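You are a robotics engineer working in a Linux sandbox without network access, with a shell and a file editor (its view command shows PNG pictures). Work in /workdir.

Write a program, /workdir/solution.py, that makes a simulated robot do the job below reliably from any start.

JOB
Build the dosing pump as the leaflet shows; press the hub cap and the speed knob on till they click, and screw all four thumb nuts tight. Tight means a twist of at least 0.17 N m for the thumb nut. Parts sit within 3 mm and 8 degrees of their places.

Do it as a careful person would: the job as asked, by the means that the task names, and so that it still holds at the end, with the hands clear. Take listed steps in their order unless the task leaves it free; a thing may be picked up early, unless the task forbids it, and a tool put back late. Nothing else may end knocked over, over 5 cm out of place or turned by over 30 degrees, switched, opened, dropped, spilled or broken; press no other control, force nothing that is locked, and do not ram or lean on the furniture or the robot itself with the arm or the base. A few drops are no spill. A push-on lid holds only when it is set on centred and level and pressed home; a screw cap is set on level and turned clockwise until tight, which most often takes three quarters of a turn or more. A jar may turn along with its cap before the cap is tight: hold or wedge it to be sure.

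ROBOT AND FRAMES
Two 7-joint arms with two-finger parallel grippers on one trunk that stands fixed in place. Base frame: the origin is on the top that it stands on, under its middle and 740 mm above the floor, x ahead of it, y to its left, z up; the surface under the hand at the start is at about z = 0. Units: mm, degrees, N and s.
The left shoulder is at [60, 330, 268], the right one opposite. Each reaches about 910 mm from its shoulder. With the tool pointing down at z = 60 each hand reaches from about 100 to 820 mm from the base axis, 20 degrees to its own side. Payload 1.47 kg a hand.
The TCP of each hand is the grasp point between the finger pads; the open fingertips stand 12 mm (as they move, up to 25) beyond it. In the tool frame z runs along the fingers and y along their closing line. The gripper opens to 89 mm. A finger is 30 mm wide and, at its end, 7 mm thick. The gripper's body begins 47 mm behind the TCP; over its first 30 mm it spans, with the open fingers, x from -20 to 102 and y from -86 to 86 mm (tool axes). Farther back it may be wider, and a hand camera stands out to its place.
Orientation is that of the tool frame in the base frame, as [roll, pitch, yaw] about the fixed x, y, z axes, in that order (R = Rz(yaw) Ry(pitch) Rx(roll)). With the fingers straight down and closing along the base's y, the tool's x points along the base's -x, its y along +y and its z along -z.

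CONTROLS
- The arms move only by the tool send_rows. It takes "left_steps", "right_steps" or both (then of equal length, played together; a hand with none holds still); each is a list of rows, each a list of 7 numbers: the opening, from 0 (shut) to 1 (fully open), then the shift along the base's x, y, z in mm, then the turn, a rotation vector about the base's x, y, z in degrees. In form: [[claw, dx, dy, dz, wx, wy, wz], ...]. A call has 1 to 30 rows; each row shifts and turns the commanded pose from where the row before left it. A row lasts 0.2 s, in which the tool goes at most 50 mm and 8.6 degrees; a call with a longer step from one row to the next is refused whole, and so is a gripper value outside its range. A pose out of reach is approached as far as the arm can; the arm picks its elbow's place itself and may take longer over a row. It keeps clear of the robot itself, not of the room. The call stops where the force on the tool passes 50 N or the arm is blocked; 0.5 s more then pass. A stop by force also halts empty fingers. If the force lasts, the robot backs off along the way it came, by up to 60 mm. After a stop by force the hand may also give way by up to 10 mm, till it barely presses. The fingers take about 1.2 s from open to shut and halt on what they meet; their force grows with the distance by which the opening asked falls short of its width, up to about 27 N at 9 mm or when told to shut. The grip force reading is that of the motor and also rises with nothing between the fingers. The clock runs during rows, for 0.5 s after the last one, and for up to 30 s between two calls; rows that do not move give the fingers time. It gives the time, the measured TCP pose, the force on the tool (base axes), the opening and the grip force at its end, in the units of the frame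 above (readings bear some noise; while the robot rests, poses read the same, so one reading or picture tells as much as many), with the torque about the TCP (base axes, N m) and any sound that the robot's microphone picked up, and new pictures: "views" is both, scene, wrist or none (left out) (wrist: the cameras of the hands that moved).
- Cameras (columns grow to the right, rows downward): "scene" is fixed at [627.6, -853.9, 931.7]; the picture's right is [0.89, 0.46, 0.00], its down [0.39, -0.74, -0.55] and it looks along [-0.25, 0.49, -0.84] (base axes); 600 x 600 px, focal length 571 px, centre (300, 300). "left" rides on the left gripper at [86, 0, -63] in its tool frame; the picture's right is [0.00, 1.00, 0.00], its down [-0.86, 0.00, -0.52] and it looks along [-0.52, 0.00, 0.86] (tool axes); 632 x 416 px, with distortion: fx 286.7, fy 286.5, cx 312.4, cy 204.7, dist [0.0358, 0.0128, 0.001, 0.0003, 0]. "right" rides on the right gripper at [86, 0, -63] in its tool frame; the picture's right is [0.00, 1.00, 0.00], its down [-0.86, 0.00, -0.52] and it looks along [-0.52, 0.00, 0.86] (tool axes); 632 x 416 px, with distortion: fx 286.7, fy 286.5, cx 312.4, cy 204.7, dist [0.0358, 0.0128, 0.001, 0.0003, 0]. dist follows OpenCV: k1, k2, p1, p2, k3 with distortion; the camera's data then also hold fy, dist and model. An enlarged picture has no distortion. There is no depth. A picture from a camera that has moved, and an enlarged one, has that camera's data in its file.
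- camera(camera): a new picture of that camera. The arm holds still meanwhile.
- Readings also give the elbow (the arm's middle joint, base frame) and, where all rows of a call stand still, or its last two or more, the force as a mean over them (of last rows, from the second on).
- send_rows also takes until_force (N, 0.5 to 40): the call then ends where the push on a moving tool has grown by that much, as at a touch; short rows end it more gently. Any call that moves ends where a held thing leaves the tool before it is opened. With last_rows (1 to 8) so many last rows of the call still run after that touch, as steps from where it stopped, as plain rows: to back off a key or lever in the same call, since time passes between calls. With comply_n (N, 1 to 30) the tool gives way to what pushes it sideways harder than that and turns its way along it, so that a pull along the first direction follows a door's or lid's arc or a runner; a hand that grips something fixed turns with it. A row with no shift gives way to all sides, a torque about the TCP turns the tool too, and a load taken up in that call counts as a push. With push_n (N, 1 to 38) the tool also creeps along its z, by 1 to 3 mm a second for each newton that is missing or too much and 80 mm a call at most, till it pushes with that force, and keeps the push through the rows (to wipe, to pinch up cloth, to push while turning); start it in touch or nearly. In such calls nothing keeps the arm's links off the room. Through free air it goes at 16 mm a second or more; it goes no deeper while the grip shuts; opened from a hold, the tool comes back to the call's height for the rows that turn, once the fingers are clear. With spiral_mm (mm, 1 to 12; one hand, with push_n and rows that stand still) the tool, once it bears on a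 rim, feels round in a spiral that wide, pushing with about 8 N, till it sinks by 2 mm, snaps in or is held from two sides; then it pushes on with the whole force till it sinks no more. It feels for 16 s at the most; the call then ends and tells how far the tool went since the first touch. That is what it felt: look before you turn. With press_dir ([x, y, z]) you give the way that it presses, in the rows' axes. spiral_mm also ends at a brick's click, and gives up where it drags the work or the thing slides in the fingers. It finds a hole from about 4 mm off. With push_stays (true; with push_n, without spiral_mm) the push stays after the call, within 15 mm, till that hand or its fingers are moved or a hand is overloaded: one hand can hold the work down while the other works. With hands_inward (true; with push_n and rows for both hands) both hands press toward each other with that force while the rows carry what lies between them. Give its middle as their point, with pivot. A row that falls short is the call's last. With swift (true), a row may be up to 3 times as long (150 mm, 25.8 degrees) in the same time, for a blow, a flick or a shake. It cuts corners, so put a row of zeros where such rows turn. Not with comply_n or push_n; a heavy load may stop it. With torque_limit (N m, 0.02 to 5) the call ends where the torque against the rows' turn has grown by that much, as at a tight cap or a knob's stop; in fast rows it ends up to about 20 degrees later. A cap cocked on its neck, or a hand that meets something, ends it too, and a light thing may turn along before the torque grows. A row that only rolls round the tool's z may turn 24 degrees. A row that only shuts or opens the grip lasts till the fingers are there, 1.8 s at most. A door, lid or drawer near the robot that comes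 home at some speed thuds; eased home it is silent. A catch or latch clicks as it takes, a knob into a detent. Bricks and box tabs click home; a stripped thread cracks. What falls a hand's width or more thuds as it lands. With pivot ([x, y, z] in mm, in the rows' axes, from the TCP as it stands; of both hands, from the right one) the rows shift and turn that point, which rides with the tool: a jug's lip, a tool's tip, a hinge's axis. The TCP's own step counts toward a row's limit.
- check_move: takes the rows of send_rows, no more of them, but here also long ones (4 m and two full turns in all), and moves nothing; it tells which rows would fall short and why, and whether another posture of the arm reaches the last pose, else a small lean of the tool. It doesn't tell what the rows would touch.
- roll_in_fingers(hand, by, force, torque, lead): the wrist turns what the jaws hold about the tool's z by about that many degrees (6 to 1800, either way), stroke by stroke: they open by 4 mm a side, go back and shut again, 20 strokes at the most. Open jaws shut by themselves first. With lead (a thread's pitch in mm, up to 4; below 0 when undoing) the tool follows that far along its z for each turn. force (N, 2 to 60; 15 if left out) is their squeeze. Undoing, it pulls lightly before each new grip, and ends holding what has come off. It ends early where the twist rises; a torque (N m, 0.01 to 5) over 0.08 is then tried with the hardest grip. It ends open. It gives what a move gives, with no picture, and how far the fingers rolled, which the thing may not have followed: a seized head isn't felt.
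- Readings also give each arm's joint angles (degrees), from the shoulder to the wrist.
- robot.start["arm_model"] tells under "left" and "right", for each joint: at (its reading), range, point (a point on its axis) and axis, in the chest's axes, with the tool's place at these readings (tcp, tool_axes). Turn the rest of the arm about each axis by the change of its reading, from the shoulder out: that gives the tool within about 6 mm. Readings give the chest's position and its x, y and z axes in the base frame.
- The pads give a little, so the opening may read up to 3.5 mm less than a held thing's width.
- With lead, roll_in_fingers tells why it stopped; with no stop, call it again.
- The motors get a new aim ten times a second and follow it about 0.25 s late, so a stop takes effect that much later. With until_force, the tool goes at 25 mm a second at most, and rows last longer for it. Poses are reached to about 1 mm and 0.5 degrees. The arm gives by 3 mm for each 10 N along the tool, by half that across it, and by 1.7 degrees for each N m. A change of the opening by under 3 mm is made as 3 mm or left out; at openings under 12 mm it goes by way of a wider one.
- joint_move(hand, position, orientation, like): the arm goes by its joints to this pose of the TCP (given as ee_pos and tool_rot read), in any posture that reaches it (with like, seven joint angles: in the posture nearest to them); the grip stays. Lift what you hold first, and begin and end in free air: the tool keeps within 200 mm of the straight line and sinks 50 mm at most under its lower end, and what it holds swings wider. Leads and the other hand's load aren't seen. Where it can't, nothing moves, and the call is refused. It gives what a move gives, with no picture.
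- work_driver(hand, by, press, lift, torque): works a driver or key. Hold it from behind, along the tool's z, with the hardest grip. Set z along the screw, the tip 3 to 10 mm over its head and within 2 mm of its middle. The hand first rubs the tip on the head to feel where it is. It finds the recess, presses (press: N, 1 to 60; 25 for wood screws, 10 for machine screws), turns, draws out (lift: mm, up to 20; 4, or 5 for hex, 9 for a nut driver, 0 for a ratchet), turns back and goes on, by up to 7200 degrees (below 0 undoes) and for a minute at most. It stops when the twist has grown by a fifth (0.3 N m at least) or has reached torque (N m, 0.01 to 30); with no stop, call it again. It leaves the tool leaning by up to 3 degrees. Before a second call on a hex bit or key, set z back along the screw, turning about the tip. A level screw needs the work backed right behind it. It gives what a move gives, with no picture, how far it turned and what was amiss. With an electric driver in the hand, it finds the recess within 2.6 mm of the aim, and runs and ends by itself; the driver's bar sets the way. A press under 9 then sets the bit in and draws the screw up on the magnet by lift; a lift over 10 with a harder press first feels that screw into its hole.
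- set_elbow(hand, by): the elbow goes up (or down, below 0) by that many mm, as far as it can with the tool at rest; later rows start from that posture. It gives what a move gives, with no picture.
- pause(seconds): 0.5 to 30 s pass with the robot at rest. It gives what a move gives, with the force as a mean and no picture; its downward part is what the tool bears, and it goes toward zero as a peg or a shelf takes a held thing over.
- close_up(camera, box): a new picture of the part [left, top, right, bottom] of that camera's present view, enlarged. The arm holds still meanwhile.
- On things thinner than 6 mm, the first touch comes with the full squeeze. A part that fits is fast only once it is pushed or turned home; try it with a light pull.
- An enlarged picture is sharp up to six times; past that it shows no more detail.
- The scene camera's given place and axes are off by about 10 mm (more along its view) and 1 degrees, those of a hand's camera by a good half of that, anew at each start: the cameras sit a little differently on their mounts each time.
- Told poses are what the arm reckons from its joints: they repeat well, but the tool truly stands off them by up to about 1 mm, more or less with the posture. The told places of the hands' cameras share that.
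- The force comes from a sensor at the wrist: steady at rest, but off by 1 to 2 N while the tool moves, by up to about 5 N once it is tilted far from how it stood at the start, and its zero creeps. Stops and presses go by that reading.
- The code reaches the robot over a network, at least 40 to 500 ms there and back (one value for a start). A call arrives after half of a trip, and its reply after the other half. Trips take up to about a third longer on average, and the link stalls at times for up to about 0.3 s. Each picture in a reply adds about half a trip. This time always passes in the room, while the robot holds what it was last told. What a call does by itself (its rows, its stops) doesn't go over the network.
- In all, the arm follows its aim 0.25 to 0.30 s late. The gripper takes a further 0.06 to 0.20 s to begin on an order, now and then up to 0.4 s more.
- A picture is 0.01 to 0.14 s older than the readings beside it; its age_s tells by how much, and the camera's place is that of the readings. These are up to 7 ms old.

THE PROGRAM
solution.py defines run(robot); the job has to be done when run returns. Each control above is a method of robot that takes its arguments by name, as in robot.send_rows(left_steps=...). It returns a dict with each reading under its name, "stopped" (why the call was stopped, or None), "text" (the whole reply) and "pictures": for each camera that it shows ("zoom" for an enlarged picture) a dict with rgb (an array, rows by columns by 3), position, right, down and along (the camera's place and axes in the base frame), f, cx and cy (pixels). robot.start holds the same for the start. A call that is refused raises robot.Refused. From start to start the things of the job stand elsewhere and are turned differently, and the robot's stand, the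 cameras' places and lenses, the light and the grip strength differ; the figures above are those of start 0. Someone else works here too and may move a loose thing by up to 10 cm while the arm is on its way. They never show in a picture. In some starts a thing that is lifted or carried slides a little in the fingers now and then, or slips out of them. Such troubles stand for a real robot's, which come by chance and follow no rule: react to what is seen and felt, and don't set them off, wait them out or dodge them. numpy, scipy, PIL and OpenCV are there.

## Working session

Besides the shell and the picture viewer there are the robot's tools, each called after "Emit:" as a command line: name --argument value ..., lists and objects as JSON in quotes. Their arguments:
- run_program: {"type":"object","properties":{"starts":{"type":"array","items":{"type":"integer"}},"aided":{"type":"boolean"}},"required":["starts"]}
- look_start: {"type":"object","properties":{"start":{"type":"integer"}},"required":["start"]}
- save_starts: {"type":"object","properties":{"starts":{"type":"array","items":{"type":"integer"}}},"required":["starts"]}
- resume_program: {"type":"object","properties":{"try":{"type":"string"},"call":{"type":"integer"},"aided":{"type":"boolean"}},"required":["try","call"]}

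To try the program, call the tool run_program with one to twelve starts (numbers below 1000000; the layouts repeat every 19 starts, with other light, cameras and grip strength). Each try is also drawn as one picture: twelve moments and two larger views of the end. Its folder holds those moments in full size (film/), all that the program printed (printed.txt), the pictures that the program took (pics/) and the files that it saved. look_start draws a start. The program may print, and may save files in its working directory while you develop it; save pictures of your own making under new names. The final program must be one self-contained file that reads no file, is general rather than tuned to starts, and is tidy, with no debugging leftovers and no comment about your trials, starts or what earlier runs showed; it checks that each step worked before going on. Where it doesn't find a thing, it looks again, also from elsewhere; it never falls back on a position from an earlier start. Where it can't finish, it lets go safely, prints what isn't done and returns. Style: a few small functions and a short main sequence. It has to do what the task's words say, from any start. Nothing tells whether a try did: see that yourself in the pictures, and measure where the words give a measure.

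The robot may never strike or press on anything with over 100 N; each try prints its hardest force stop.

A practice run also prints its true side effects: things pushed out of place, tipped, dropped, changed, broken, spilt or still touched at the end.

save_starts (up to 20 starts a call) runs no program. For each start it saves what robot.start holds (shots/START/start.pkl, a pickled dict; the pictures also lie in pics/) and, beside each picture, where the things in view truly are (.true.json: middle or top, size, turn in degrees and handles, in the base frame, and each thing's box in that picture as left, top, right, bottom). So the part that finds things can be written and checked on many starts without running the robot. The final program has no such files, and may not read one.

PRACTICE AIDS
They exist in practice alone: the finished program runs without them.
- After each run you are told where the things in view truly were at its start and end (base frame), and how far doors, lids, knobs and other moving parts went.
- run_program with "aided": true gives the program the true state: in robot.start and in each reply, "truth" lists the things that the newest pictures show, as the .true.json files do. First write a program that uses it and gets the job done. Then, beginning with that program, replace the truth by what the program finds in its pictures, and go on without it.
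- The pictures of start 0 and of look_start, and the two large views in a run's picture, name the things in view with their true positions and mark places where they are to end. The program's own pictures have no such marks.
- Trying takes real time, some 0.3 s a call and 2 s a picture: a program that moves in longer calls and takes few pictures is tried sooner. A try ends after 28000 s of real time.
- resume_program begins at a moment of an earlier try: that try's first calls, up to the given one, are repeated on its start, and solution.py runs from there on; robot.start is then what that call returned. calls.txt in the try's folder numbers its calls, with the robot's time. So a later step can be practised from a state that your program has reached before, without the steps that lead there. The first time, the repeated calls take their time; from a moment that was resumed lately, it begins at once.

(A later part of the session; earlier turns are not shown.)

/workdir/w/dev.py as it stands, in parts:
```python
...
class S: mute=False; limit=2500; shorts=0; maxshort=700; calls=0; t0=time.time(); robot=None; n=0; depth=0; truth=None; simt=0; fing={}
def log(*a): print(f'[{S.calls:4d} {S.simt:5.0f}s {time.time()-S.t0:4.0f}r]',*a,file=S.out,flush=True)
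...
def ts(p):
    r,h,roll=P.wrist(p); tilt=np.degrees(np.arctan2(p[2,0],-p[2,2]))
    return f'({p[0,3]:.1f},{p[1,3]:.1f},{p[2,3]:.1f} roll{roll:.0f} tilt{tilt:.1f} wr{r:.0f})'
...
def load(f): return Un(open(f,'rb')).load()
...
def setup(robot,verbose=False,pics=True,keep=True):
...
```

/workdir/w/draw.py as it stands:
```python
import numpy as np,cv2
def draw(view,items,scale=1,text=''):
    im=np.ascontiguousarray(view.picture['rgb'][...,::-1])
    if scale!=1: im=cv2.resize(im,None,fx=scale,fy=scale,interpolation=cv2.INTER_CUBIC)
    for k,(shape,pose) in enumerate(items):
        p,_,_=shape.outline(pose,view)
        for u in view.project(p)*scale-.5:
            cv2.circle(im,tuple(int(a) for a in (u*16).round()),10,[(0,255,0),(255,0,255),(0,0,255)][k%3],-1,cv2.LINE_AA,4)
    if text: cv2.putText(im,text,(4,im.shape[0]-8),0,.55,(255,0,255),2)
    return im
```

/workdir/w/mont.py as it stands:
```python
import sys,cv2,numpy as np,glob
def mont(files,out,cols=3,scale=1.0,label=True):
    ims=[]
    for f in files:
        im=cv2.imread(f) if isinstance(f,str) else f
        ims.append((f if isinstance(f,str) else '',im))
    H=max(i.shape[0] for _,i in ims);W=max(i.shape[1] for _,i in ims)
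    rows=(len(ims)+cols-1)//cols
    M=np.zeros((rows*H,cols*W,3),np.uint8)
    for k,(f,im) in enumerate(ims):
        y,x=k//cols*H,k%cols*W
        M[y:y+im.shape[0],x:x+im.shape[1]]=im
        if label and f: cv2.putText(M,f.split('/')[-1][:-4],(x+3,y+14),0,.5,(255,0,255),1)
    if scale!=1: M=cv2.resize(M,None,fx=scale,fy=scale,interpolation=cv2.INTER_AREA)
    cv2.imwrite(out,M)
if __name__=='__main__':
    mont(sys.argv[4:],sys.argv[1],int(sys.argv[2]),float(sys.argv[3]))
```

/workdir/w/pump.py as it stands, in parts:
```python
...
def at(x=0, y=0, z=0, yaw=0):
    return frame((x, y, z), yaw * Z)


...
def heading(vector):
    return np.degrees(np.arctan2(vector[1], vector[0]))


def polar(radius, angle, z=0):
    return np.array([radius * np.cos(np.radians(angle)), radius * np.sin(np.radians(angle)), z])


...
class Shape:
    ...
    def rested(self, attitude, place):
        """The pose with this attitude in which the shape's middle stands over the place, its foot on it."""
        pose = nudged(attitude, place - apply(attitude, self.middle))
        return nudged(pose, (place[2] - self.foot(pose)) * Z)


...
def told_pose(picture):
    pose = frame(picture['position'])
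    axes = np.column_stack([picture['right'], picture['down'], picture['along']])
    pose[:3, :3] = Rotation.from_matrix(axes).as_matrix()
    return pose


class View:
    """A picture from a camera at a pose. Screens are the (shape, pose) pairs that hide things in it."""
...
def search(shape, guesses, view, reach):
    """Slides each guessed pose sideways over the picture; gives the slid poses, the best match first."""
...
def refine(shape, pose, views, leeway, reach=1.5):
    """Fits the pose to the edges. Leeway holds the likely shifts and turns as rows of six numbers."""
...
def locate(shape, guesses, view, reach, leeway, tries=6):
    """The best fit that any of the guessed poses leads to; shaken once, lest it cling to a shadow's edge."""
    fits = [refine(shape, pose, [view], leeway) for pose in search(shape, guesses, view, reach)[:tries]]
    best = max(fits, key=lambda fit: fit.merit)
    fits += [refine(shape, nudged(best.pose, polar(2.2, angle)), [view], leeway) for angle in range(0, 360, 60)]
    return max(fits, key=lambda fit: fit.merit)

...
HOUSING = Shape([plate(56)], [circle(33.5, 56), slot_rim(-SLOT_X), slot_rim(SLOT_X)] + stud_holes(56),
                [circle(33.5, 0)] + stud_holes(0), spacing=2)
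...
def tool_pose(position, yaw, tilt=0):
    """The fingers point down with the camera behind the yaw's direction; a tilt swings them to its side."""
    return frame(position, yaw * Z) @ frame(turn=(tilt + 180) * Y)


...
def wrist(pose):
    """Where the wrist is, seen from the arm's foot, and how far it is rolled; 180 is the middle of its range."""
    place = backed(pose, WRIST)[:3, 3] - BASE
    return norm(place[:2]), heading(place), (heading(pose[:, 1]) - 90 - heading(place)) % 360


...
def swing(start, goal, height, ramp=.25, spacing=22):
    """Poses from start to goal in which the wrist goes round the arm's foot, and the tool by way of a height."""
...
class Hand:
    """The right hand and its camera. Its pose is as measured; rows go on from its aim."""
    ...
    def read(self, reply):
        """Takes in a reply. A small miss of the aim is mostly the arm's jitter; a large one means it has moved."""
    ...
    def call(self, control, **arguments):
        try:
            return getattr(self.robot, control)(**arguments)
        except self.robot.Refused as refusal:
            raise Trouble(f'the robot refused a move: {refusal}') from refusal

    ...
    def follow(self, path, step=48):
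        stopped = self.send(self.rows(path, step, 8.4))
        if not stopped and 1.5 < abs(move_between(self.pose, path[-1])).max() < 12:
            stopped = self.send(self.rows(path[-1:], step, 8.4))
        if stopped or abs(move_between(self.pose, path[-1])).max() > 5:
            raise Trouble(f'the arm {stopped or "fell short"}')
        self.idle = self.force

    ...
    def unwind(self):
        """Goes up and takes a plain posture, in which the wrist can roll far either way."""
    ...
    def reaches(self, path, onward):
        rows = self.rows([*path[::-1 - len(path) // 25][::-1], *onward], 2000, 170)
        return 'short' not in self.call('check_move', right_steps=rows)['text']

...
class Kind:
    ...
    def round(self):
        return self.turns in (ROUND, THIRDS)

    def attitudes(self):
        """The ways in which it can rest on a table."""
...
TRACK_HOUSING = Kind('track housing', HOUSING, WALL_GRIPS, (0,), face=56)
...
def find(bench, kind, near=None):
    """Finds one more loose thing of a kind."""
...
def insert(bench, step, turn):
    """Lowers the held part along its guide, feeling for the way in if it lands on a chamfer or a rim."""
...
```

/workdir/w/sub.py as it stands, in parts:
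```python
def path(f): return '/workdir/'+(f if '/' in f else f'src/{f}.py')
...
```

View /workdir/w/m1.png

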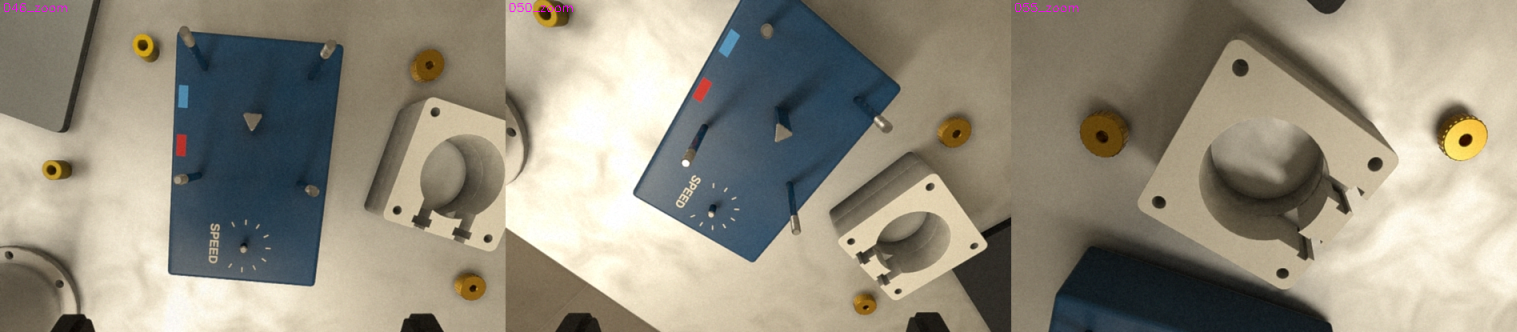

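```bash
cd /workdir && cat > w/hs.py <<'E'
import sys; sys.path.insert(0,'/workdir/w')
import json,cv2,numpy as np,pump as P
from draw import draw
np.set_printoptions(suppress=True,precision=2)
def pic(f):
    d=json.load(open(f+'.json')); d['rgb']=cv2.imread(f+'.png')[:,:,::-1].copy(); return d
p=pic('runs/043_start212/pics/055_zoom'); v=P.View(p,P.told_pose(p))
gs=[P.HOUSING.rested(a,np.array([483,-405,0.])) for a in P.TRACK_HOUSING.attitudes()]
ms=P.search(P.HOUSING,gs,v,22)
print([round(P.heading(m[:,0])) for m in ms[:12]])
f=P.locate(P.HOUSING,gs,v,22,P.SLIDE); print(f.pose[:3,3],P.heading(f.pose[:,0]),f.share,f.spread,f.merit)
ims=[]
for q in (0,90,180,270):
    g=P.refine(P.HOUSING,f.pose@P.at(yaw=q),[v],[2,2,2,1,1,3]); print(q,P.heading(g.pose[:,0]),g.share,g.spread,g.merit,g.length)
    ims.append(draw(v,[(P.HOUSING,g.pose)],1,str(q)))
from mont import mont; mont(ims,'w/m1.png',4,.8)
E
python3 w/hs.py
```

```text
[138, -132, 48, -42, -138, 132, 42, -48, 36, 126, -144, -54]
[ 483.36 -404.7     0.  ] -44.452686558141735 0.6659184792107499 0.6584354843351665 3.624324137288549
0 -44.40238044863505 0.763766967377657 0.7428846666341066 4.089139355314057 917.9987023136247
90 45.622163448301464 0.7118507447397876 0.6939442700671369 3.8258973563483183 923.9210901352208
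180 135.6173342681749 0.7121380872003022 0.7032570467384596 3.8760595754102454 922.7953641748649
270 -134.3848747359815 0.7160921018247041 0.6988122114197851 3.844876085507491 916.4049976553263
```

View /workdir/w/m1.png

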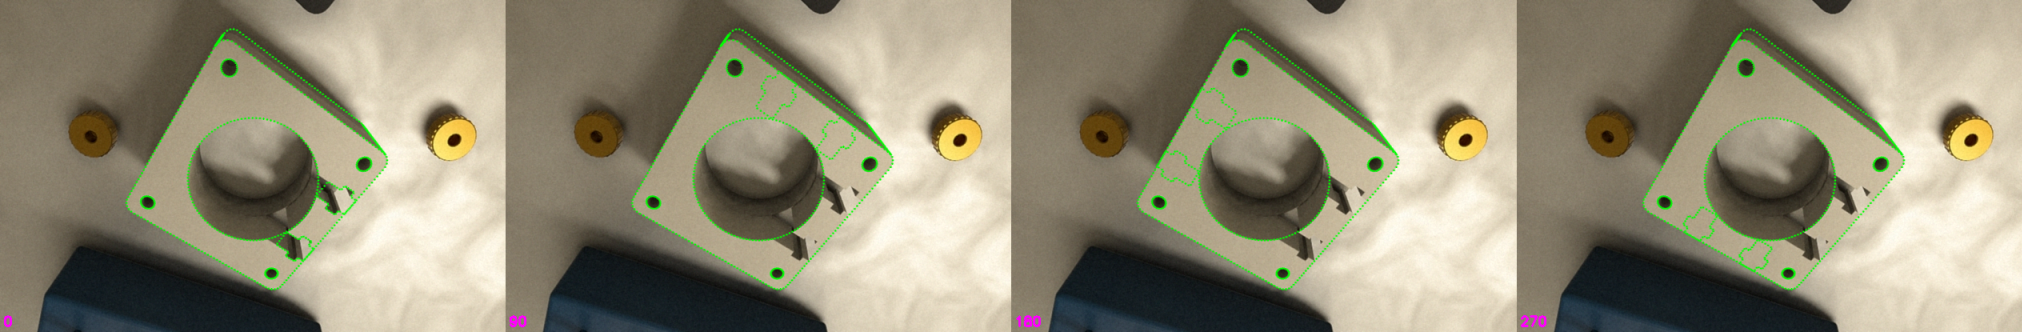

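```bash
cd /workdir && cat > solution.py <<'E'
import sys; sys.path.insert(0,'/workdir/w')
from dev import *
def run(robot):
    st=robot.start
    print({k:v for k,v in st.items() if k.startswith('right') or k=='text'})
    r=robot.camera(camera='right'); st['pictures']=r['pictures']
    rb=setup(robot,verbose=True); sys.stdout=S.real; S.out=S.real
    h=P.Hand(rb); h.claw=0.
    log(ts(h.pose),h.joints)
    h.unwind()
    log(ts(h.pose),h.joints)
E
```

```text
(no output)
```

Emit:
resume_program --try "043_start215" --call 280

```text
start 215: the program ran to its end; ended at 525 s after 4 calls; force stops 0; side effects: dp roller is still touched; picture: runs/044_start215/film.png
truly, at the start (base frame, mm): pump motor middle [332.0, -304.0, 69.0], turned -45.0 degrees; thrust washer middle [295.0, -90.0, 22.0], turned -41.0 degrees; drive disc middle [185.0, 4.0, 25.0], turned -41.0 degrees; roller pin middle [140.0, -49.0, 22.0], turned -41.0 degrees; roller middle [114.0, -228.0, 10.0], turned 132.0 degrees; roller pin middle [178.0, -82.0, 22.0], turned -41.0 degrees; roller middle [41.0, -177.0, 10.0], turned -146.0 degrees; roller pin middle [216.0, -114.0, 22.0], turned -41.0 degrees; roller middle [213.0, -306.0, 10.0], turned 35.0 degrees; keeper disc middle [242.0, -45.0, 24.0], turned -41.0 degrees; track housing middle [453.0, -454.0, 28.0], turned 142.0 degrees; inlet fitting middle [799.0, -522.0, 15.0], turned 156.0 degrees; outlet fitting middle [547.0, -319.0, 15.0], turned 77.0 degrees; pump cover middle [616.0, -493.0, 30.0], turned -47.0 degrees; hub cap middle [425.0, -219.0, 7.0], turned 32.0 degrees; thumb nut middle [559.0, -661.0, 20.0], turned -57.0 degrees
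truly, at the end (base frame, mm): pump motor middle [332.0, -304.0, 69.0], turned -45.0 degrees; drive disc middle [312.0, -282.0, 70.0], turned -46.0 degrees; roller pin middle [327.0, -268.0, 87.0], turned -41.0 degrees; roller middle [327.0, -268.0, 85.0], turned 119.0 degrees; roller pin middle [291.0, -277.0, 87.0], turned -116.0 degrees; roller middle [41.0, -177.0, 10.0], turned -146.0 degrees; roller pin middle [317.0, -303.0, 87.0], turned -12.0 degrees; roller middle [376.0, -607.0, 315.0], turned 80.0 degrees; keeper disc middle [242.0, -45.0, 24.0], turned -41.0 degrees; track housing middle [453.0, -454.0, 28.0], turned 142.0 degrees; inlet fitting middle [799.0, -522.0, 15.0], turned 156.0 degrees; outlet fitting middle [547.0, -319.0, 15.0], turned 77.0 degrees; pump cover middle [616.0, -493.0, 30.0], turned -47.0 degrees; hub cap middle [425.0, -219.0, 7.0], turned 32.0 degrees; speed knob middle [247.0, 37.0, 9.0], turned -29.0 degrees; thumb nut middle [559.0, -661.0, 20.0], turned -57.0 degrees
{'text': 'time: 519.5\nleft_ee_pos: [229.5, 169.6, 559.6]\nleft_tool_rot: [-180.0, -0.1, -180.0]\nleft_ft_force: [0.3, -0.2, -0.1]\nleft_wrist_torque: [0.02, 0.06, 0.0]\nleft_width: 88.8\nleft_grasp_force: 0.0\nleft_joint angles: [31.5, -27.1, 5.8, 83.3, 3.2, 123.7, -141.5]\nleft_elbow: [-17.2, 371.0, 553.0]\nright_ee_pos: [434.8, -659.2, 91.5]\nright_tool_rot: [179.8, 32.9, -41.2]\nright_ft_force: [-0.2, -0.2, -0.5]\nright_wrist_torque: [0.08, 0.01, -0.02]\nright_width: 18.0\nright_grasp_force: 28.1\nright_joint angles: [126.5, -43.5, -162.4, 78.6, -9.9, 92.6, 6.7]\nright_elbow: [214.1, -512.0, 446.0]\nright hand out of reach, approached as far as the arm can: row 1\nchest position: [-0.1, -0.1, 267.9]\nchest axes: [[1.0, 0.0, 0.0], [0.0, 1.0, 0.0], [0.0, 0.0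, 1.0]]', 'right_ee_pos': [434.8, -659.2, 91.5], 'right_tool_rot': [179.8, 32.9, -41.2], 'right_ft_force': [-0.2, -0.2, -0.5], 'right_wrist_torque': [0.08, 0.01, -0.02], 'right_width': 18.0, 'right_grasp_force': 28.1, 'right_joint angles': [126.5, -43.5, -162.4, 78.6, -9.9, 92.6, 6.7], 'right_elbow': [214.1, -512.0, 446.0], 'right hand out of reach, approached as far as the arm can': 'row 1'}
[   0     0s    0r] (434.8,-659.2,91.5 roll180 tilt-32.9 wr662) [126.5, -43.5, -162.4, 78.6, -9.9, 92.6, 6.7]
[   1   523s    4r]   send_rows n=11 {} [ 434.  -658.5  298.9] w 18.0 F [ 0.1 -0.2 -1.2] T [ 0.11  0.08 -0.01] J [ 124.  -43. -148.   48.  -16.  126.   10.] 
[   2   524s    7r]   send_rows n=5 {} [ 375.7 -606.9  339.5] w 18.0 F [ 0.1 -0.1 -0.4] T [0.01 0.01 0.  ] J [  98.   14. -145.  111.    9.   81.   -8.] 
[   3   524s    8r] REFUSED joint_move it found no way there; nothing moved
[   3   524s    8r] (375.7,-606.9,339.5 roll180 tilt0.1 wr419) [98.5, 14.4, -145.1, 110.7, 8.6, 81.2, -7.6]
```

```bash
cd /workdir && python3 - <<'E'
import pickle,glob
f=sorted(glob.glob('shots/*/start.pkl'))[0]
s=pickle.load(open(f,'rb'))
import pprint; pprint.pprint(s['arm_model']['right'],width=200)
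E
ls w; cat > solution.py <<'E'
import sys; sys.path.insert(0,'/workdir/w')
from dev import *
def run(robot):
    st=robot.start
    print(st['text'][st['text'].find('right_ee'):].replace('\n',' | '))
E
```

```text
{'at': [-59.67, -21.5, 21.47, 113.08, 7.68, 87.1, 140.03],
 'axis': [[0.0, 0.0, 1.0], [0.8631, 0.505, 0.0], [-0.1851, 0.3164, 0.9304], [0.6313, 0.7639, -0.1342], [0.7655, -0.6415, -0.0509], [0.6423, 0.7665, -0.0007], [-0.0006, -0.0004, -1.0]],
 'point': [[60.0, -330.0, 0.0], [60.0, -330.0, 0.0], [5.8, -237.3, 272.6], [45.3, -266.8, 290.6], [317.2, -481.1, 349.8], [317.2, -481.1, 349.8], [375.3, -529.9, 252.8]],
 'range': [[-175.0, 175.0], [-116.0, 118.0], [-175.0, 175.0], [-3.0, 181.0], [-175.0, 175.0], [-95.0, 178.0], [-175.0, 175.0]],
 'slides': [False, False, False, False, False, False, False],
 'tcp': [375.3, -530.0, 103.0],
 'tool_axes': [[-1.0, -0.0001, 0.0006], [-0.0001, 1.0, -0.0004], [-0.0006, -0.0004, -1.0]]}
__pycache__
build.py
cal0.py
cal11.pkl
cal12.pkl
cal18.pkl
dev.py
draw.py
e1.py
e2.py
e3.py
first58.npy
first62.npy
first67.npy
first75.npy
fit9.py
fk.py
full.py
geo.py
hs.py
ik.py
large0.pkl
large1.pkl
large10.pkl
large11.pkl
large12.pkl
large13.pkl
large14.pkl
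large15.pkl
large16.pkl
large17.pkl
large18.pkl
large2.pkl
large3.pkl
large4.pkl
large5.pkl
large6.pkl
large7.pkl
large8.pkl
large9.pkl
layouts.pkl
leaf.py
leaf0.png
leaf1.png
leaf2.png
leaf2.py
leaf_feats.pkl
leaf_feats2.pkl
lg.sh
lib.py
list.py
m1.png
m2.png
m3.png
meas.py
meas2.py
merge.py
mk.py
mont.py
nuts.py
o1.txt
o2.txt
ov.py
pump.py
pump_028.py
pump_031.py
pump_039.py
pump_043.py
sc0.png
sc12.png
sc18.png
sc6.png
show9.py
src_025
src_028
sub.py
surv.py
t_135.py
t_62.py
t_97.py
t_a.py
t_cal.py
t_fix.py
t_fix2.py
t_fix3.py
t_gap.py
t_grip.py
t_leaf.py
t_leaf2.py
t_leaf3.py
t_leaf4.py
t_leaf5.py
t_lean.py
t_mast.py
t_near.py
t_paint.py
t_pin.py
t_plan.py
t_rec.py
t_route.py
t_share.py
t_spot.py
t_surv.py
tune.py
tune2.py
wide.py
x_full.py
x_steep.py
```

Emit:
resume_program --try "043_start213" --call 564

```text
start 213: the program ran to its end; ended at 871 s after 0 calls; force stops 0; side effects: none; picture: runs/045_start213/film.png
truly, at the start (base frame, mm): pump motor middle [261.0, -340.0, 69.0], turned 35.0 degrees; thrust washer middle [255.0, -122.0, 22.0], turned -46.0 degrees; drive disc middle [155.0, -17.0, 25.0], turned -46.0 degrees; roller pin middle [105.0, -65.0, 22.0], turned -46.0 degrees; roller middle [302.0, -15.0, 10.0], turned 16.0 degrees; roller pin middle [139.0, -102.0, 22.0], turned -46.0 degrees; roller pin middle [174.0, -138.0, 22.0], turned -46.0 degrees; roller middle [75.0, -216.0, 10.0], turned 63.0 degrees; keeper disc middle [207.0, -71.0, 24.0], turned -46.0 degrees; track housing middle [446.0, -232.0, 28.0], turned -38.0 degrees; inlet fitting middle [603.0, -548.0, 27.0], turned -134.0 degrees; outlet fitting middle [735.0, -585.0, 15.0], turned -135.0 degrees; pump cover middle [653.0, -438.0,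 30.0], turned -46.0 degrees; hub cap middle [398.0, -140.0, 7.0], turned 66.0 degrees; speed knob middle [138.0, -254.0, 9.0], turned 48.0 degrees; thumb nut middle [694.0, -602.0, 8.0], turned 128.0 degrees
truly, at the end (base frame, mm): pump motor middle [261.0, -340.0, 69.0], turned 35.0 degrees; track housing middle [237.0, -357.0, 90.0], turned 35.0 degrees; outlet fitting middle [721.0, -570.0, 15.0], turned -136.0 degrees; pump cover middle [653.0, -438.0, 30.0], turned -46.0 degrees; hub cap middle [236.0, -357.0, 110.0], turned -21.0 degrees; speed knob middle [138.0, -254.0, 9.0], turned 48.0 degrees; thumb nut middle [694.0, -602.0, 8.0], turned 128.0 degrees; thumb nut middle [511.0, -639.0, 8.0], turned 96.0 degrees; thumb nut middle [554.0, -342.0, 8.0], turned 159.0 degrees; cover parts board middle [631.0, -494.0, 10.0], turned -46.0 degrees
right_ee_pos: [730.0, -580.2, 92.9] | right_tool_rot: [179.9, 0.2, -45.1] | right_ft_force: [-0.8, -0.1, 0.0] | right_mean force: [-0.74, -0.1, -0.04] | right_wrist_torque: [0.02, -0.1, -0.01] | right_width: 0.0 | right_grasp_force: 20.9 | right_joint angles: [-16.2, 66.5, -12.9, 36.3, 12.1, 78.2, 21.1] | right_elbow: [333.9, -422.0, 338.2] | right joints allow a turn about the tool's z of: [160.0, -200.0] | chest position: [0.1, 0.2, 268.0] | chest axes: [[1.0, 0.0, 0.0], [0.0, 1.0, 0.0], [0.0, 0.0, 1.0]]
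```

```bash
cd /workdir && cat w/fk.py w/ik.py | head -80; cat > solution.py <<'E'
import sys; sys.path.insert(0,'/workdir/w')
from dev import *
def run(robot):
    st=robot.start
    r=robot.camera(camera='right'); st['pictures']=r['pictures']
    rb=setup(robot,verbose=True); sys.stdout=S.real; S.out=S.real
    h=P.Hand(rb); h.claw=0.
    h.unwind()
    def jm(rest,like):
        angles = P.Rotation.from_matrix(rest[:3, :3]).as_euler('xyz', degrees=True)
        try:
            h.read(h.call('joint_move', hand='right', position=rest[:3, 3].tolist(), orientation=angles.tolist(),like=[float(x) for x in like])); h.aim=h.pose
            return True
        except P.Trouble: return False
    b=P.wrist(h.pose)[1]
    for r in (460,500,540):
        rest=P.tool_pose(P.BASE+P.polar(r,b,340),b+180); h.follow([rest])
        if abs(h.joints[1])<4: break
    j=list(h.joints)
    log('direct'); 
    if not jm(rest,[b,0,0,j[3],0,j[5],0]):
        for j3 in (-110,-70,-35,0):
            log('j3',j3); jm(rest,[b-j3,0,j3,j[3],0,j[5],0])
E
```

```text
import sys,pickle; sys.path.insert(0,'/workdir/w')
from dev import *
import glob,re
st=pickle.load(open('/workdir/shots/0/start.pkl','rb'))
M=st['arm_model']['right']
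chest=np.array(st['chest position'])
def fk(q):
    T=np.eye(4); pts=[]; axes=[]
    for p,ax,a0,a in zip(M['point'],M['axis'],M['at'],q):
        p=np.array(p)+chest; ax=np.array(ax)
        pts.append(P.apply(T,p)); axes.append(T[:3,:3]@ax)
        T=T@P.frame(p,ax*(a-a0))@P.frame(-p)
    return np.array(pts),np.array(axes),P.apply(T,np.array(M['tcp'])+chest)
if __name__=='__main__':
    for q in ([91,-41,-167,153,-61,-66,-17],[0,-15,0,110,0,95,0]):
        p,a,t=fk(q); print(np.c_[p,a],t)
    for f in sorted(glob.glob('/workdir/runs/02[2-5]*/log.txt')):
        for l in open(f):
            m=re.search(r'travel -> (\(.*\)) \[(.*)\]',l)
            if m:
                q=np.array(m[2].split(),float); p,a,t=fk(q)
                if min(p[3,2],p[4,2])<260: print(f[14:25],m[1],q,'elbow',p[3].round(),'wrist',p[4].round())
from fk import *
from scipy.optimize import least_squares
R0=np.array(M['tool_axes']).T
def fkp(q):
    T=np.eye(4); pts=[]
    for p,ax,a0,a in zip(M['point'],M['axis'],M['at'],q):
        p=np.array(p)+chest; ax=np.array(ax); pts.append(P.apply(T,p))
        T=T@P.frame(p,ax*(a-a0))@P.frame(-p)
    E=np.eye(4); E[:3,:3]=R0; E[:3,3]=np.array(M['tcp'])+chest
    return T@E,np.array(pts)
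LO,HI=np.array(M['range']).T
def ik(goal,q0,free=(0,1,3,5,6)):
    q=np.array(q0,float); free=list(free)
    def f(x):
        q[free]=x; return np.r_[P.move_between(fkp(q)[0],goal)*(1,1,1,3,3,3),(x-np.array(q0)[free])*.001]
    r=least_squares(f,q[free]); f(r.x); return q.copy(),P.norm(r.fun[:6])
if __name__=='__main__':
    print(M['range']); T,p=fkp([0,0,0,90,0,90,0]); print(p-P.BASE,T)
    for z in (30,90,130,160,210,260):
        for nm,q0 in (('plain',[0,-50,0,165,0,70,0]),('flip',[0,-20,0,150,180,-50,180])):
            out=[]
            for r in (200,180,160,140,120,100):
                q,e=ik(P.tool_pose(P.BASE+(r,0,z),180),q0); out.append(f'{r}:{q[[1,3,5]].round().astype(int)}{"!" if e>3 else ""}')
            print(z,nm,*out)
```

Emit:
resume_program --try "043_start215" --call 280

```text
start 215: the program ran to its end; ended at 532 s after 12 calls; force stops 0; side effects: dp roller is still touched; picture: runs/046_start215/film.png
truly, at the start (base frame, mm): pump motor middle [332.0, -304.0, 69.0], turned -45.0 degrees; thrust washer middle [295.0, -90.0, 22.0], turned -41.0 degrees; drive disc middle [185.0, 4.0, 25.0], turned -41.0 degrees; roller pin middle [140.0, -49.0, 22.0], turned -41.0 degrees; roller middle [114.0, -228.0, 10.0], turned 132.0 degrees; roller pin middle [178.0, -82.0, 22.0], turned -41.0 degrees; roller middle [41.0, -177.0, 10.0], turned -146.0 degrees; roller pin middle [216.0, -114.0, 22.0], turned -41.0 degrees; roller middle [213.0, -306.0, 10.0], turned 35.0 degrees; keeper disc middle [242.0, -45.0, 24.0], turned -41.0 degrees; track housing middle [453.0, -454.0, 28.0], turned 142.0 degrees; inlet fitting middle [799.0, -522.0, 15.0], turned 156.0 degrees; outlet fitting middle [547.0, -319.0,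 15.0], turned 77.0 degrees; pump cover middle [616.0, -493.0, 30.0], turned -47.0 degrees; hub cap middle [425.0, -219.0, 7.0], turned 32.0 degrees; thumb nut middle [559.0, -661.0, 20.0], turned -57.0 degrees
truly, at the end (base frame, mm): pump motor middle [332.0, -304.0, 69.0], turned -45.0 degrees; drive disc middle [312.0, -282.0, 70.0], turned -46.0 degrees; roller pin middle [327.0, -268.0, 87.0], turned -41.0 degrees; roller middle [327.0, -268.0, 85.0], turned 119.0 degrees; roller pin middle [291.0, -277.0, 87.0], turned -116.0 degrees; roller middle [41.0, -177.0, 10.0], turned -146.0 degrees; roller pin middle [317.0, -303.0, 87.0], turned -12.0 degrees; roller middle [467.0, -685.0, 316.0], turned 65.0 degrees; keeper disc middle [242.0, -45.0, 24.0], turned -41.0 degrees; track housing middle [453.0, -454.0, 28.0], turned 142.0 degrees; inlet fitting middle [799.0, -522.0, 15.0], turned 156.0 degrees; outlet fitting middle [547.0, -319.0, 15.0], turned 77.0 degrees; pump cover middle [616.0, -493.0, 30.0], turned -47.0 degrees; hub cap middle [425.0, -219.0, 7.0], turned 32.0 degrees; speed knob middle [247.0, 37.0, 9.0], turned -29.0 degrees; thumb nut middle [559.0, -661.0, 20.0], turned -57.0 degrees
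[   1   523s    5r]   send_rows n=11 {} [ 433.7 -659.1  298.8] w 18.0 F [ 0.2 -0.3 -1.1] T [0.11 0.09 0.  ] J [ 123.  -43. -147.   47.  -17.  127.   10.] 
[   2   525s   10r]   send_rows n=5 {} [ 376.7 -605.8  339.9] w 17.2 F [ 0.   0.  -0.2] T [ 0.   -0.01  0.01] J [  97.   14. -143.  110.    9.   82.   -8.] 
[   3   525s   10r] REFUSED joint_move it found no way there; nothing moved
[   4   527s   14r]   send_rows n=1 {} [ 405.4 -632.3  339.4] w 17.2 F [-0.1 -0.1 -0.6] T [ 0.01 -0.01  0.  ] J [  95.    6. -139.  103.    4.   81.   -3.] 
[   5   528s   17r]   send_rows n=1 {} [ 436.6 -659.   339.9] w 17.2 F [ 0.  -0.1 -0.6] T [ 0.04 -0.04  0.  ] J [  96.   -6. -135.   94.   -4.   82.    3.] 
[   6   529s   19r]   send_rows n=1 {} [ 466.7 -684.6  340.1] w 17.2 F [ 0.2  0.  -0.3] T [0.01 0.01 0.01] J [ 105.  -16. -139.   83.  -10.   85.    7.] 
[   6   529s   19r] direct
[   7   529s   20r] REFUSED joint_move it found no way there; nothing moved
[   7   529s   20r] j3 -110
[   8   531s   22r]   joint_move n=0 {'hand': 'right', 'position': [466.78488130669393, -685.1423099833346, 340.0], 'orientation': [180.0, 1.2722218725854067e-14, -41.1224867400478], 'like': [68.8775132599522, 0.0, -110.0, 83.2, 0.0, 84.7, 0.0]} [ 466.8 -685.   340. ] w 17.2 F [-0.3 -0.2 -0.6] T [ 0.03 -0.05  0.  ] J [  85.  -29. -106.   81.  -28.   90.   18.] 
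[   8   531s   22r] j3 -70
[   9   531s   23r] REFUSED joint_move it found no way there; nothing moved
[   9   531s   23r] j3 -35
[  10   531s   24r] REFUSED joint_move it found no way there; nothing moved
[  10   531s   24r] j3 0
[  11   531s   24r] REFUSED joint_move it found no way there; nothing moved
```

```bash
cd /workdir && cat > solution.py <<'E'
import sys; sys.path.insert(0,'/workdir/w')
from dev import *
def run(robot):
    st=robot.start
    print(st['text'][st['text'].find('right_ee'):].replace('\n',' | '))
    r=robot.camera(camera='right'); st['pictures']=r['pictures']
    rb=setup(robot,verbose=True); sys.stdout=S.real; S.out=S.real
    h=P.Hand(rb); h.claw=0.
    log(ts(h.pose),h.joints)
    rest=P.tool_pose(P.BASE+P.polar(479,-20,340),160)
    path=P.swing(h.aim,rest,200)
    for k in range(0,len(path),3):
        h.follow(path[k:k+3],25); log(ts(h.pose))
E
sed -n 385,399p runs/043_start210/calls.txt | awk '{printf "%s:%s:%s ", $1,$2,substr($4,1,6)}'
```

```text
385:694.9:send_r 386:697.4:send_r 387:698.9:send_r 388:700.4:send_r 389:700.7:close_ 390:702.6:send_r 391:705.0:check_ 392:706.1:send_r 393:706.5:check_ 394:706.8:check_ 395:710.3:send_r 396:711.6:set_el 397:712.8:send_r 398:713.9:send_r 399:715.7:joint_ 
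```

Emit:
resume_program --try "043_start210" --call 418

```text
start 210: the program ran to its end; ended at 779 s after 18 calls; force stops 0; side effects: dp hub is still touched; picture: runs/047_start210/film.png
truly, at the start (base frame, mm): pump motor middle [333.0, -313.0, 69.0], turned 81.0 degrees; thrust washer middle [297.0, -108.0, 22.0], turned -48.0 degrees; drive disc middle [200.0, 0.0, 25.0], turned -48.0 degrees; roller pin middle [148.0, -47.0, 22.0], turned -48.0 degrees; roller middle [367.0, -73.0, 9.0], turned 132.0 degrees; roller pin middle [181.0, -85.0, 22.0], turned -48.0 degrees; roller middle [91.0, 16.0, 10.0], turned -9.0 degrees; roller pin middle [215.0, -122.0, 22.0], turned -48.0 degrees; roller middle [444.0, -175.0, 10.0], turned 81.0 degrees; keeper disc middle [250.0, -56.0, 24.0], turned -48.0 degrees; track housing middle [454.0, -440.0, 28.0], turned 133.0 degrees; inlet fitting middle [596.0, -342.0, 15.0], turned 126.0 degrees; outlet fitting middle [633.0, -583.0, 27.0], turned 164.0 degrees; pump cover middle [635.0, -458.0, 30.0], turned -45.0 degrees; hub cap middle [79.0, -163.0, 7.0], turned 176.0 degrees; speed knob middle [103.0, -209.0, 9.0], turned -165.0 degrees
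truly, at the end (base frame, mm): pump motor middle [333.0, -313.0, 69.0], turned 81.0 degrees; thrust washer middle [327.0, -343.0, 64.0], turned -102.0 degrees; drive disc middle [328.0, -343.0, 70.0], turned -160.0 degrees; roller middle [342.0, -327.0, 85.0], turned -132.0 degrees; roller middle [336.0, -363.0, 85.0], turned -76.0 degrees; roller pin middle [342.0, -327.0, 87.0], turned -70.0 degrees; roller middle [308.0, -339.0, 85.0], turned 102.0 degrees; keeper disc middle [328.0, -343.0, 98.0], turned -159.0 degrees; track housing middle [454.0, -440.0, 28.0], turned 133.0 degrees; inlet fitting middle [596.0, -342.0, 15.0], turned 126.0 degrees; outlet fitting middle [633.0, -583.0, 27.0], turned 164.0 degrees; pump cover middle [635.0, -458.0, 30.0], turned -45.0 degrees; hub cap middle [506.0, -492.0, 311.0], turned -7.0 degrees; speed knob middle [103.0, -209.0, 9.0], turned -165.0 degrees; thumb nut middle [753.0, -446.0, 8.0], turned -43.0 degrees; thumb nut middle [478.0, -566.0, 8.0], turned -62.0 degrees
 ] w 21.6 F [ 0.2 -0.3 -0.5] T [0.   0.03 0.  ] J [ 71. -51.  -1. 160.  -8.  83. -27.] 
[   6   764s   13r] (149.2,-174.0,200.0 roll208 tilt-13.9 wr240)
[   7   765s   14r]   send_rows n=3 {} [ 179.4 -161.6  200.4] w 21.6 F [ 0.3 -0.4 -0.2] T [ 0.03  0.04 -0.01] J [ 66. -45.  -4. 157.  -8.  79. -23.] 
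[   7   765s   14r] (179.4,-161.6,200.4 roll205 tilt-12.5 wr263)
[   8   766s   16r]   send_rows n=3 {} [ 216.5 -156.1  199.8] w 21.6 F [ 0.3  0.  -0.1] T [-0.04  0.05 -0.01] J [ 62. -39.  -8. 153.  -9.  76. -18.] 
[   8   766s   16r] (216.5,-156.1,199.8 roll203 tilt-11.4 wr287)
[   9   768s   17r]   send_rows n=3 {} [ 258.2 -159.1  200.4] w 21.6 F [ 0.1 -0.4 -0.1] T [ 0.02  0.03 -0.01] J [ 56. -33. -11. 150.  -9.  73. -14.] 
[   9   768s   17r] (258.2,-159.1,200.4 roll200 tilt-9.9 wr310)
[  10   769s   19r]   send_rows n=3 {} [ 303.  -170.5  199.5] w 21.6 F [-0.5 -0.2 -0.8] T [-0.01 -0.05  0.  ] J [ 51. -28. -15. 146. -10.  70. -10.] 
[  10   769s   19r] (303.0,-170.5,199.5 roll197 tilt-8.7 wr334)
[  11   770s   21r]   send_rows n=3 {} [ 348.6 -193.6  199.7] w 21.6 F [ 0.1 -0.5 -0.3] T [ 0.06  0.03 -0.01] J [ 47. -23. -18. 142.  -9.  67.  -7.] 
[  11   770s   21r] (348.6,-193.6,199.7 roll195 tilt-7.1 wr355)
[  12   772s   23r]   send_rows n=3 {} [ 392.7 -226.9  199.9] w 21.6 F [ 0.3  0.1 -0.1] T [-0.04  0.05  0.  ] J [ 42. -19. -22. 138.  -9.  65.  -5.] 
[  12   772s   23r] (392.7,-226.9,199.9 roll192 tilt-5.8 wr378)
[  13   773s   26r]   send_rows n=3 {} [ 430.3 -267.   220.2] w 21.6 F [ 0.  -0.3 -0.6] T [0.02 0.03 0.  ] J [ 38. -15. -26. 132.  -8.  67.  -3.] 
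[  13   773s   26r] (430.3,-267.0,220.2 roll189 tilt-4.7 wr400)
[  14   774s   28r]   send_rows n=3 {} [ 461.  -313.3  250. ] w 21.6 F [-0.5 -0.6 -0.3] T [ 0.06 -0.06  0.01] J [ 34. -13. -29. 124.  -7.  71.  -2.] 
[  14   774s   28r] (461.0,-313.3,250.0 roll187 tilt-3.6 wr420)
[  15   776s   31r]   send_rows n=3 {} [ 485.6 -366.9  280.2] w 21.6 F [ 0.4 -0.2 -0.3] T [0.   0.06 0.  ] J [ 30.  -9. -33. 116.  -5.  74.  -0.] 
[  15   776s   31r] (485.6,-366.9,280.2 roll185 tilt-2.5 wr440)
[  16   777s   33r]   send_rows n=3 {} [ 502.1 -428.6  309.3] w 21.6 F [ 0.3 -0.2 -0.3] T [0.01 0.06 0.  ] J [ 26.  -5. -37. 108.  -3.  77.   0.] 
[  16   777s   33r] (502.1,-428.6,309.3 roll183 tilt-1.1 wr459)
[  17   779s   36r]   send_rows n=3 {} [ 510.1 -492.8  339.5] w 21.6 F [-0.1  0.  -0.5] T [-0.01  0.    0.01] J [ 21.   0. -41.  98.  -0.  82.   0.] 
[  17   779s   36r] (510.1,-492.8,339.5 roll180 tilt-0.2 wr480)
```

```bash
cd /workdir && head -c 2200 runs/047_start210/printed.txt; cat > solution.py <<'E'
import sys; sys.path.insert(0,'/workdir/w')
from dev import *
def run(robot):
    st=robot.start
    print(st['text'][st['text'].find('right_ee'):].replace('\n',' | '))
E
```

```text
right_ee_pos: [42.9, -154.1, 86.9] | right_tool_rot: [179.9, 21.8, 164.9] | right_ft_force: [-0.1, 0.4, 0.3] | right_wrist_torque: [-0.06, -0.02, -0.02] | right_width: 21.6 | right_grasp_force: 27.8 | right_joint angles: [101.9, -39.5, 15.9, 174.7, -8.3, 57.7, -46.5] | right_elbow: [76.0, -477.1, 526.0] | right joints allow a turn about the tool's z of: [120.0, -170.0] | chest position: [0.1, -0.2, 268.0] | chest axes: [[1.0, 0.0, 0.0], [0.0, 1.0, 0.0], [0.0, 0.0, 1.0]]
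[   0     0s    0r] (42.9,-154.1,86.9 roll224 tilt-21.8 wr240) [101.9, -39.5, 15.9, 174.7, -8.3, 57.7, -46.5]
[   1   757s    3r]   send_rows n=3 {} [  68.7 -173.7  113. ] w 21.6 F [-0.4  0.4  0.2] T [-0.07 -0.04  0.  ] J [ 98. -52.  12. 176.  -7.  69. -46.] 
[   1   757s    3r] (68.7,-173.7,113.0 roll221 tilt-20.7 wr220)
[   2   758s    5r]   send_rows n=3 {} [  86.6 -190.4  139.1] w 21.6 F [-0.1  0.3 -0.2] T [-0.06 -0.01 -0.01] J [ 94. -60.   7. 174.  -8.  79. -44.] 
[   2   758s    5r] (86.6,-190.4,139.1 roll218 tilt-19.3 wr205)
[   3   759s    7r]   send_rows n=3 {} [  98.8 -193.7  164.9] w 21.6 F [ 0.   0.1 -0.3] T [-0.04 -0.01 -0.01] J [ 88. -61.   5. 170.  -8.  84. -41.] 
[   3   759s    7r] (98.8,-193.7,164.9 roll216 tilt-18.3 wr206)
[   4   761s    9r]   send_rows n=3 {} [ 111.1 -197.9  191. ] w 21.6 F [0.3 0.4 0. ] T [-0.06  0.03 -0.02] J [ 82. -61.   3. 166.  -8.  89. -37.] 
[   4   761s    9r] (111.1,-197.9,191.0 roll213 tilt-17.1 wr207)
[   5   762s   11r]   send_rows n=3 {} [ 126.8 -189.7  200.2] w 21.6 F [ 0.3 -0.2 -0.2] T [-0.02  0.04 -0.01] J [ 77. -58.   1. 163.  -8.  88. -33.] 
[   5   762s   11r] (126.8,-189.7,200.2 roll211 tilt-15.3 wr216)
[   6   764s   13r]   send_rows n=3 {} [ 149.2 -174.   200. ] w 21.6 F [ 0.2 -0.3 -0.5] T [0.   0.03 0.  ] J [ 71. -51.  -1. 160.  -8.  83. -27.] 
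[   6   764s   13r] (149.2,-174.0,200.0 roll208 tilt-13.9 wr240)
[   7   765s   14r]   send_rows n=3 {} [ 179.4 -161.6  200.4] w 21.6 F [ 0.3 -0.4 -0.2] T [ 0.03  0.04 -0.01] J [ 66. -45.  -4. 157.  -8.  79. -23.] 
[   7   765s   14r] (179.4,-161.6,200.4 roll205 tilt-12.5 wr263)
[   8   766s   16r]   send_rows n=3 {} [ 216.5 -156.1  199.8] w 21.6 F [ 0.3  0.  -0.1] T [-0.04  0.05 -0.01] J [ 62. -
```

Emit:
resume_program --try "043_start210" --call 423

```text
start 210: the program ran to its end; ended at 768 s after 0 calls; force stops 0; side effects: dp hub is still touched; picture: runs/048_start210/film.png
truly, at the start (base frame, mm): pump motor middle [333.0, -313.0, 69.0], turned 81.0 degrees; thrust washer middle [297.0, -108.0, 22.0], turned -48.0 degrees; drive disc middle [200.0, 0.0, 25.0], turned -48.0 degrees; roller pin middle [148.0, -47.0, 22.0], turned -48.0 degrees; roller middle [367.0, -73.0, 9.0], turned 132.0 degrees; roller pin middle [181.0, -85.0, 22.0], turned -48.0 degrees; roller middle [91.0, 16.0, 10.0], turned -9.0 degrees; roller pin middle [215.0, -122.0, 22.0], turned -48.0 degrees; roller middle [444.0, -175.0, 10.0], turned 81.0 degrees; keeper disc middle [250.0, -56.0, 24.0], turned -48.0 degrees; track housing middle [454.0, -440.0, 28.0], turned 133.0 degrees; inlet fitting middle [596.0, -342.0, 15.0], turned 126.0 degrees; outlet fitting middle [633.0, -583.0, 27.0], turned 164.0 degrees; pump cover middle [635.0, -458.0, 30.0], turned -45.0 degrees; hub cap middle [79.0, -163.0, 7.0], turned 176.0 degrees; speed knob middle [103.0, -209.0, 9.0], turned -165.0 degrees
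truly, at the end (base frame, mm): pump motor middle [333.0, -313.0, 69.0], turned 81.0 degrees; drive disc middle [328.0, -343.0, 70.0], turned -160.0 degrees; roller pin middle [308.0, -339.0, 87.0], turned -179.0 degrees; roller middle [342.0, -327.0, 85.0], turned -132.0 degrees; roller pin middle [336.0, -363.0, 87.0], turned 1.0 degrees; roller middle [336.0, -363.0, 85.0], turned -76.0 degrees; roller pin middle [342.0, -327.0, 87.0], turned -70.0 degrees; roller middle [308.0, -339.0, 85.0], turned 102.0 degrees; keeper disc middle [328.0, -343.0, 98.0], turned -159.0 degrees; track housing middle [454.0, -440.0, 28.0], turned 133.0 degrees; inlet fitting middle [596.0, -342.0, 15.0], turned 126.0 degrees; outlet fitting middle [633.0, -583.0, 27.0], turned 164.0 degrees; pump cover middle [635.0, -458.0, 30.0], turned -45.0 degrees; hub cap middle [135.0, -739.0, 312.0], turned -67.0 degrees; speed knob middle [103.0, -209.0, 9.0], turned -165.0 degrees; thumb nut middle [753.0, -446.0, 8.0], turned -43.0 degrees
right_ee_pos: [135.6, -743.2, 340.5] | right_tool_rot: [179.9, 0.0, -79.8] | right_ft_force: [0.1, -0.3, -0.3] | right_wrist_torque: [0.02, 0.02, 0.0] | right_width: 21.6 | right_grasp_force: 27.8 | right_joint angles: [167.8, -72.6, 52.6, 104.2, 60.2, 119.2, -50.5] | right_elbow: [315.0, -428.1, 386.0] | right joints allow a turn about the tool's z of: [230.0, -130.0] | chest position: [0.1, -0.2, 268.0] | chest axes: [[1.0, 0.0, 0.0], [0.0, 1.0, 0.0], [0.0, 0.0, 1.0]]
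```

```bash
cd /workdir && cat > solution.py <<'E'
import sys; sys.path.insert(0,'/workdir/w')
from dev import *
def run(robot):
    st=robot.start
    r=robot.camera(camera='right'); st['pictures']=r['pictures']
    rb=setup(robot,verbose=False); sys.stdout=S.real
    h=P.Hand(rb); h.claw=0.
    rest=P.tool_pose(P.BASE+P.polar(420,-79.8,340),100.2)
    for ht in (100,135,170,205):
      for ramp in (.25,.5):
        path=P.swing(h.aim,rest,ht,ramp); print(ht,ramp,len(path),h.reaches(path,()))
    path=P.swing(h.aim,rest,170,.25)[::-2][::-1]
    for k in range(0,len(path),1):
        h.follow(path[k:k+1],25); print(np.round(P.wrist(h.pose)),round(h.pose[2,3]),np.round(h.joints))
E
```

```text
(no output)
```

Emit:
resume_program --try "043_start210" --call 418

```text
start 210: the program ran to its end; ended at 786 s after 33 calls; force stops 0; side effects: dp hub is still touched; picture: runs/049_start210/film.png
truly, at the start (base frame, mm): pump motor middle [333.0, -313.0, 69.0], turned 81.0 degrees; thrust washer middle [297.0, -108.0, 22.0], turned -48.0 degrees; drive disc middle [200.0, 0.0, 25.0], turned -48.0 degrees; roller pin middle [148.0, -47.0, 22.0], turned -48.0 degrees; roller middle [367.0, -73.0, 9.0], turned 132.0 degrees; roller pin middle [181.0, -85.0, 22.0], turned -48.0 degrees; roller middle [91.0, 16.0, 10.0], turned -9.0 degrees; roller pin middle [215.0, -122.0, 22.0], turned -48.0 degrees; roller middle [444.0, -175.0, 10.0], turned 81.0 degrees; keeper disc middle [250.0, -56.0, 24.0], turned -48.0 degrees; track housing middle [454.0, -440.0, 28.0], turned 133.0 degrees; inlet fitting middle [596.0, -342.0, 15.0], turned 126.0 degrees; outlet fitting middle [633.0, -583.0, 27.0], turned 164.0 degrees; pump cover middle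 [635.0, -458.0, 30.0], turned -45.0 degrees; hub cap middle [79.0, -163.0, 7.0], turned 176.0 degrees; speed knob middle [103.0, -209.0, 9.0], turned -165.0 degrees
truly, at the end (base frame, mm): pump motor middle [333.0, -313.0, 69.0], turned 81.0 degrees; drive disc middle [328.0, -343.0, 70.0], turned -160.0 degrees; roller pin middle [308.0, -339.0, 87.0], turned -179.0 degrees; roller middle [342.0, -327.0, 85.0], turned -132.0 degrees; roller pin middle [336.0, -363.0, 87.0], turned 1.0 degrees; roller middle [336.0, -363.0, 85.0], turned -76.0 degrees; roller pin middle [342.0, -327.0, 87.0], turned -70.0 degrees; roller middle [308.0, -339.0, 85.0], turned 102.0 degrees; keeper disc middle [328.0, -343.0, 98.0], turned -159.0 degrees; track housing middle [454.0, -440.0, 28.0], turned 133.0 degrees; inlet fitting middle [596.0, -342.0, 15.0], turned 126.0 degrees; outlet fitting middle [633.0, -583.0, 27.0], turned 164.0 degrees; pump cover middle [635.0, -458.0, 30.0], turned -45.0 degrees; hub cap middle [133.0, -739.0, 312.0], turned -67.0 degrees; speed knob middle [103.0, -209.0, 9.0], turned -165.0 degrees; thumb nut middle [753.0, -446.0, 8.0], turned -43.0 degrees
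100 0.25 49 True
100 0.5 47 True
135 0.25 49 True
135 0.5 47 True
170 0.25 48 True
170 0.5 47 True
205 0.25 48 True
205 0.5 46 True
[246. 129. 222.] 100 [107. -41.  18. 172.  -5.  60. -47.]
[256. 135. 220.] 114 [112. -41.  20. 169.  -2.  63. -47.]
[263. 141. 218.] 128 [117. -41.  21. 167.  -0.  66. -47.]
[269. 148. 216.] 143 [122. -42.  23. 164.   2.  68. -48.]
[277. 155. 214.] 156 [126. -42.  26. 161.   4.  70. -48.]
[284. 161. 213.] 170 [129. -42.  28. 158.   7.  73. -48.]
[293. 168. 211.] 170 [133. -41.  31. 156.  10.  72. -48.]
[300. 176. 209.] 170 [137. -40.  34. 155.  12.  71. -47.]
[ 310. -177.  206.] 170 [140. -39.  38. 153.  15.  71. -46.]
[ 318. -170.  204.] 169 [145. -38.  41. 152.  17.  70. -45.]
[ 326. -163.  203.] 170 [148. -38.  44. 150.  20.  70. -45.]
[ 333. -156.  201.] 171 [152. -37.  47. 149.  22.  70. -44.]
[ 343. -148.  199.] 170 [156. -37.  51. 147.  24.  69. -43.]
[ 350. -141.  197.] 171 [159. -37.  54. 145.  27.  69. -43.]
[ 358. -134.  195.] 170 [161. -39.  59. 143.  31.  70. -43.]
[ 366. -126.  193.] 170 [165. -39.  62. 142.  33.  69. -42.]
[ 375. -120.  191.] 170 [168. -39.  65. 140.  35.  69. -41.]
[ 380. -114.  189.] 195 [169. -46.  65. 136.  39.  76. -44.]
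[ 387. -108.  188.] 219 [170. -50.  64. 131.  42.  82. -45.]
[ 394. -102.  186.] 243 [171. -55.  64. 126.  45.  89. -47.]
[399. -97. 185.] 267 [171. -60.  62. 121.  48.  97. -48.]
[409. -91. 183.] 291 [169. -66.  59. 115.  53. 106. -50.]
[414. -86. 182.] 316 [168. -70.  56. 110.  57. 112. -51.]
[420. -80. 180.] 340 [167. -73.  52. 104.  60. 120. -51.]
```

```bash
cd /workdir && cat > solution.py <<'E'
import sys; sys.path.insert(0,'/workdir/w')
from dev import *
def run(robot):
    st=robot.start
    r=robot.camera(camera='right'); st['pictures']=r['pictures']
    rb=setup(robot,verbose=False); sys.stdout=S.real
    h=P.Hand(rb); h.claw=0.
    print(ts(h.pose),h.joints)
    rest=P.tool_pose((434.8,-659.2,91.5),-41.2+180,-32.9)
    path=P.swing(h.aim,rest,170,.25)[::-2][::-1]
    for k in range(0,len(path),1):
        h.follow(path[k:k+1],25); print(np.round(P.wrist(h.pose)),round(h.pose[2,3]),np.round(h.joints))
E
```

```text
(no output)
```

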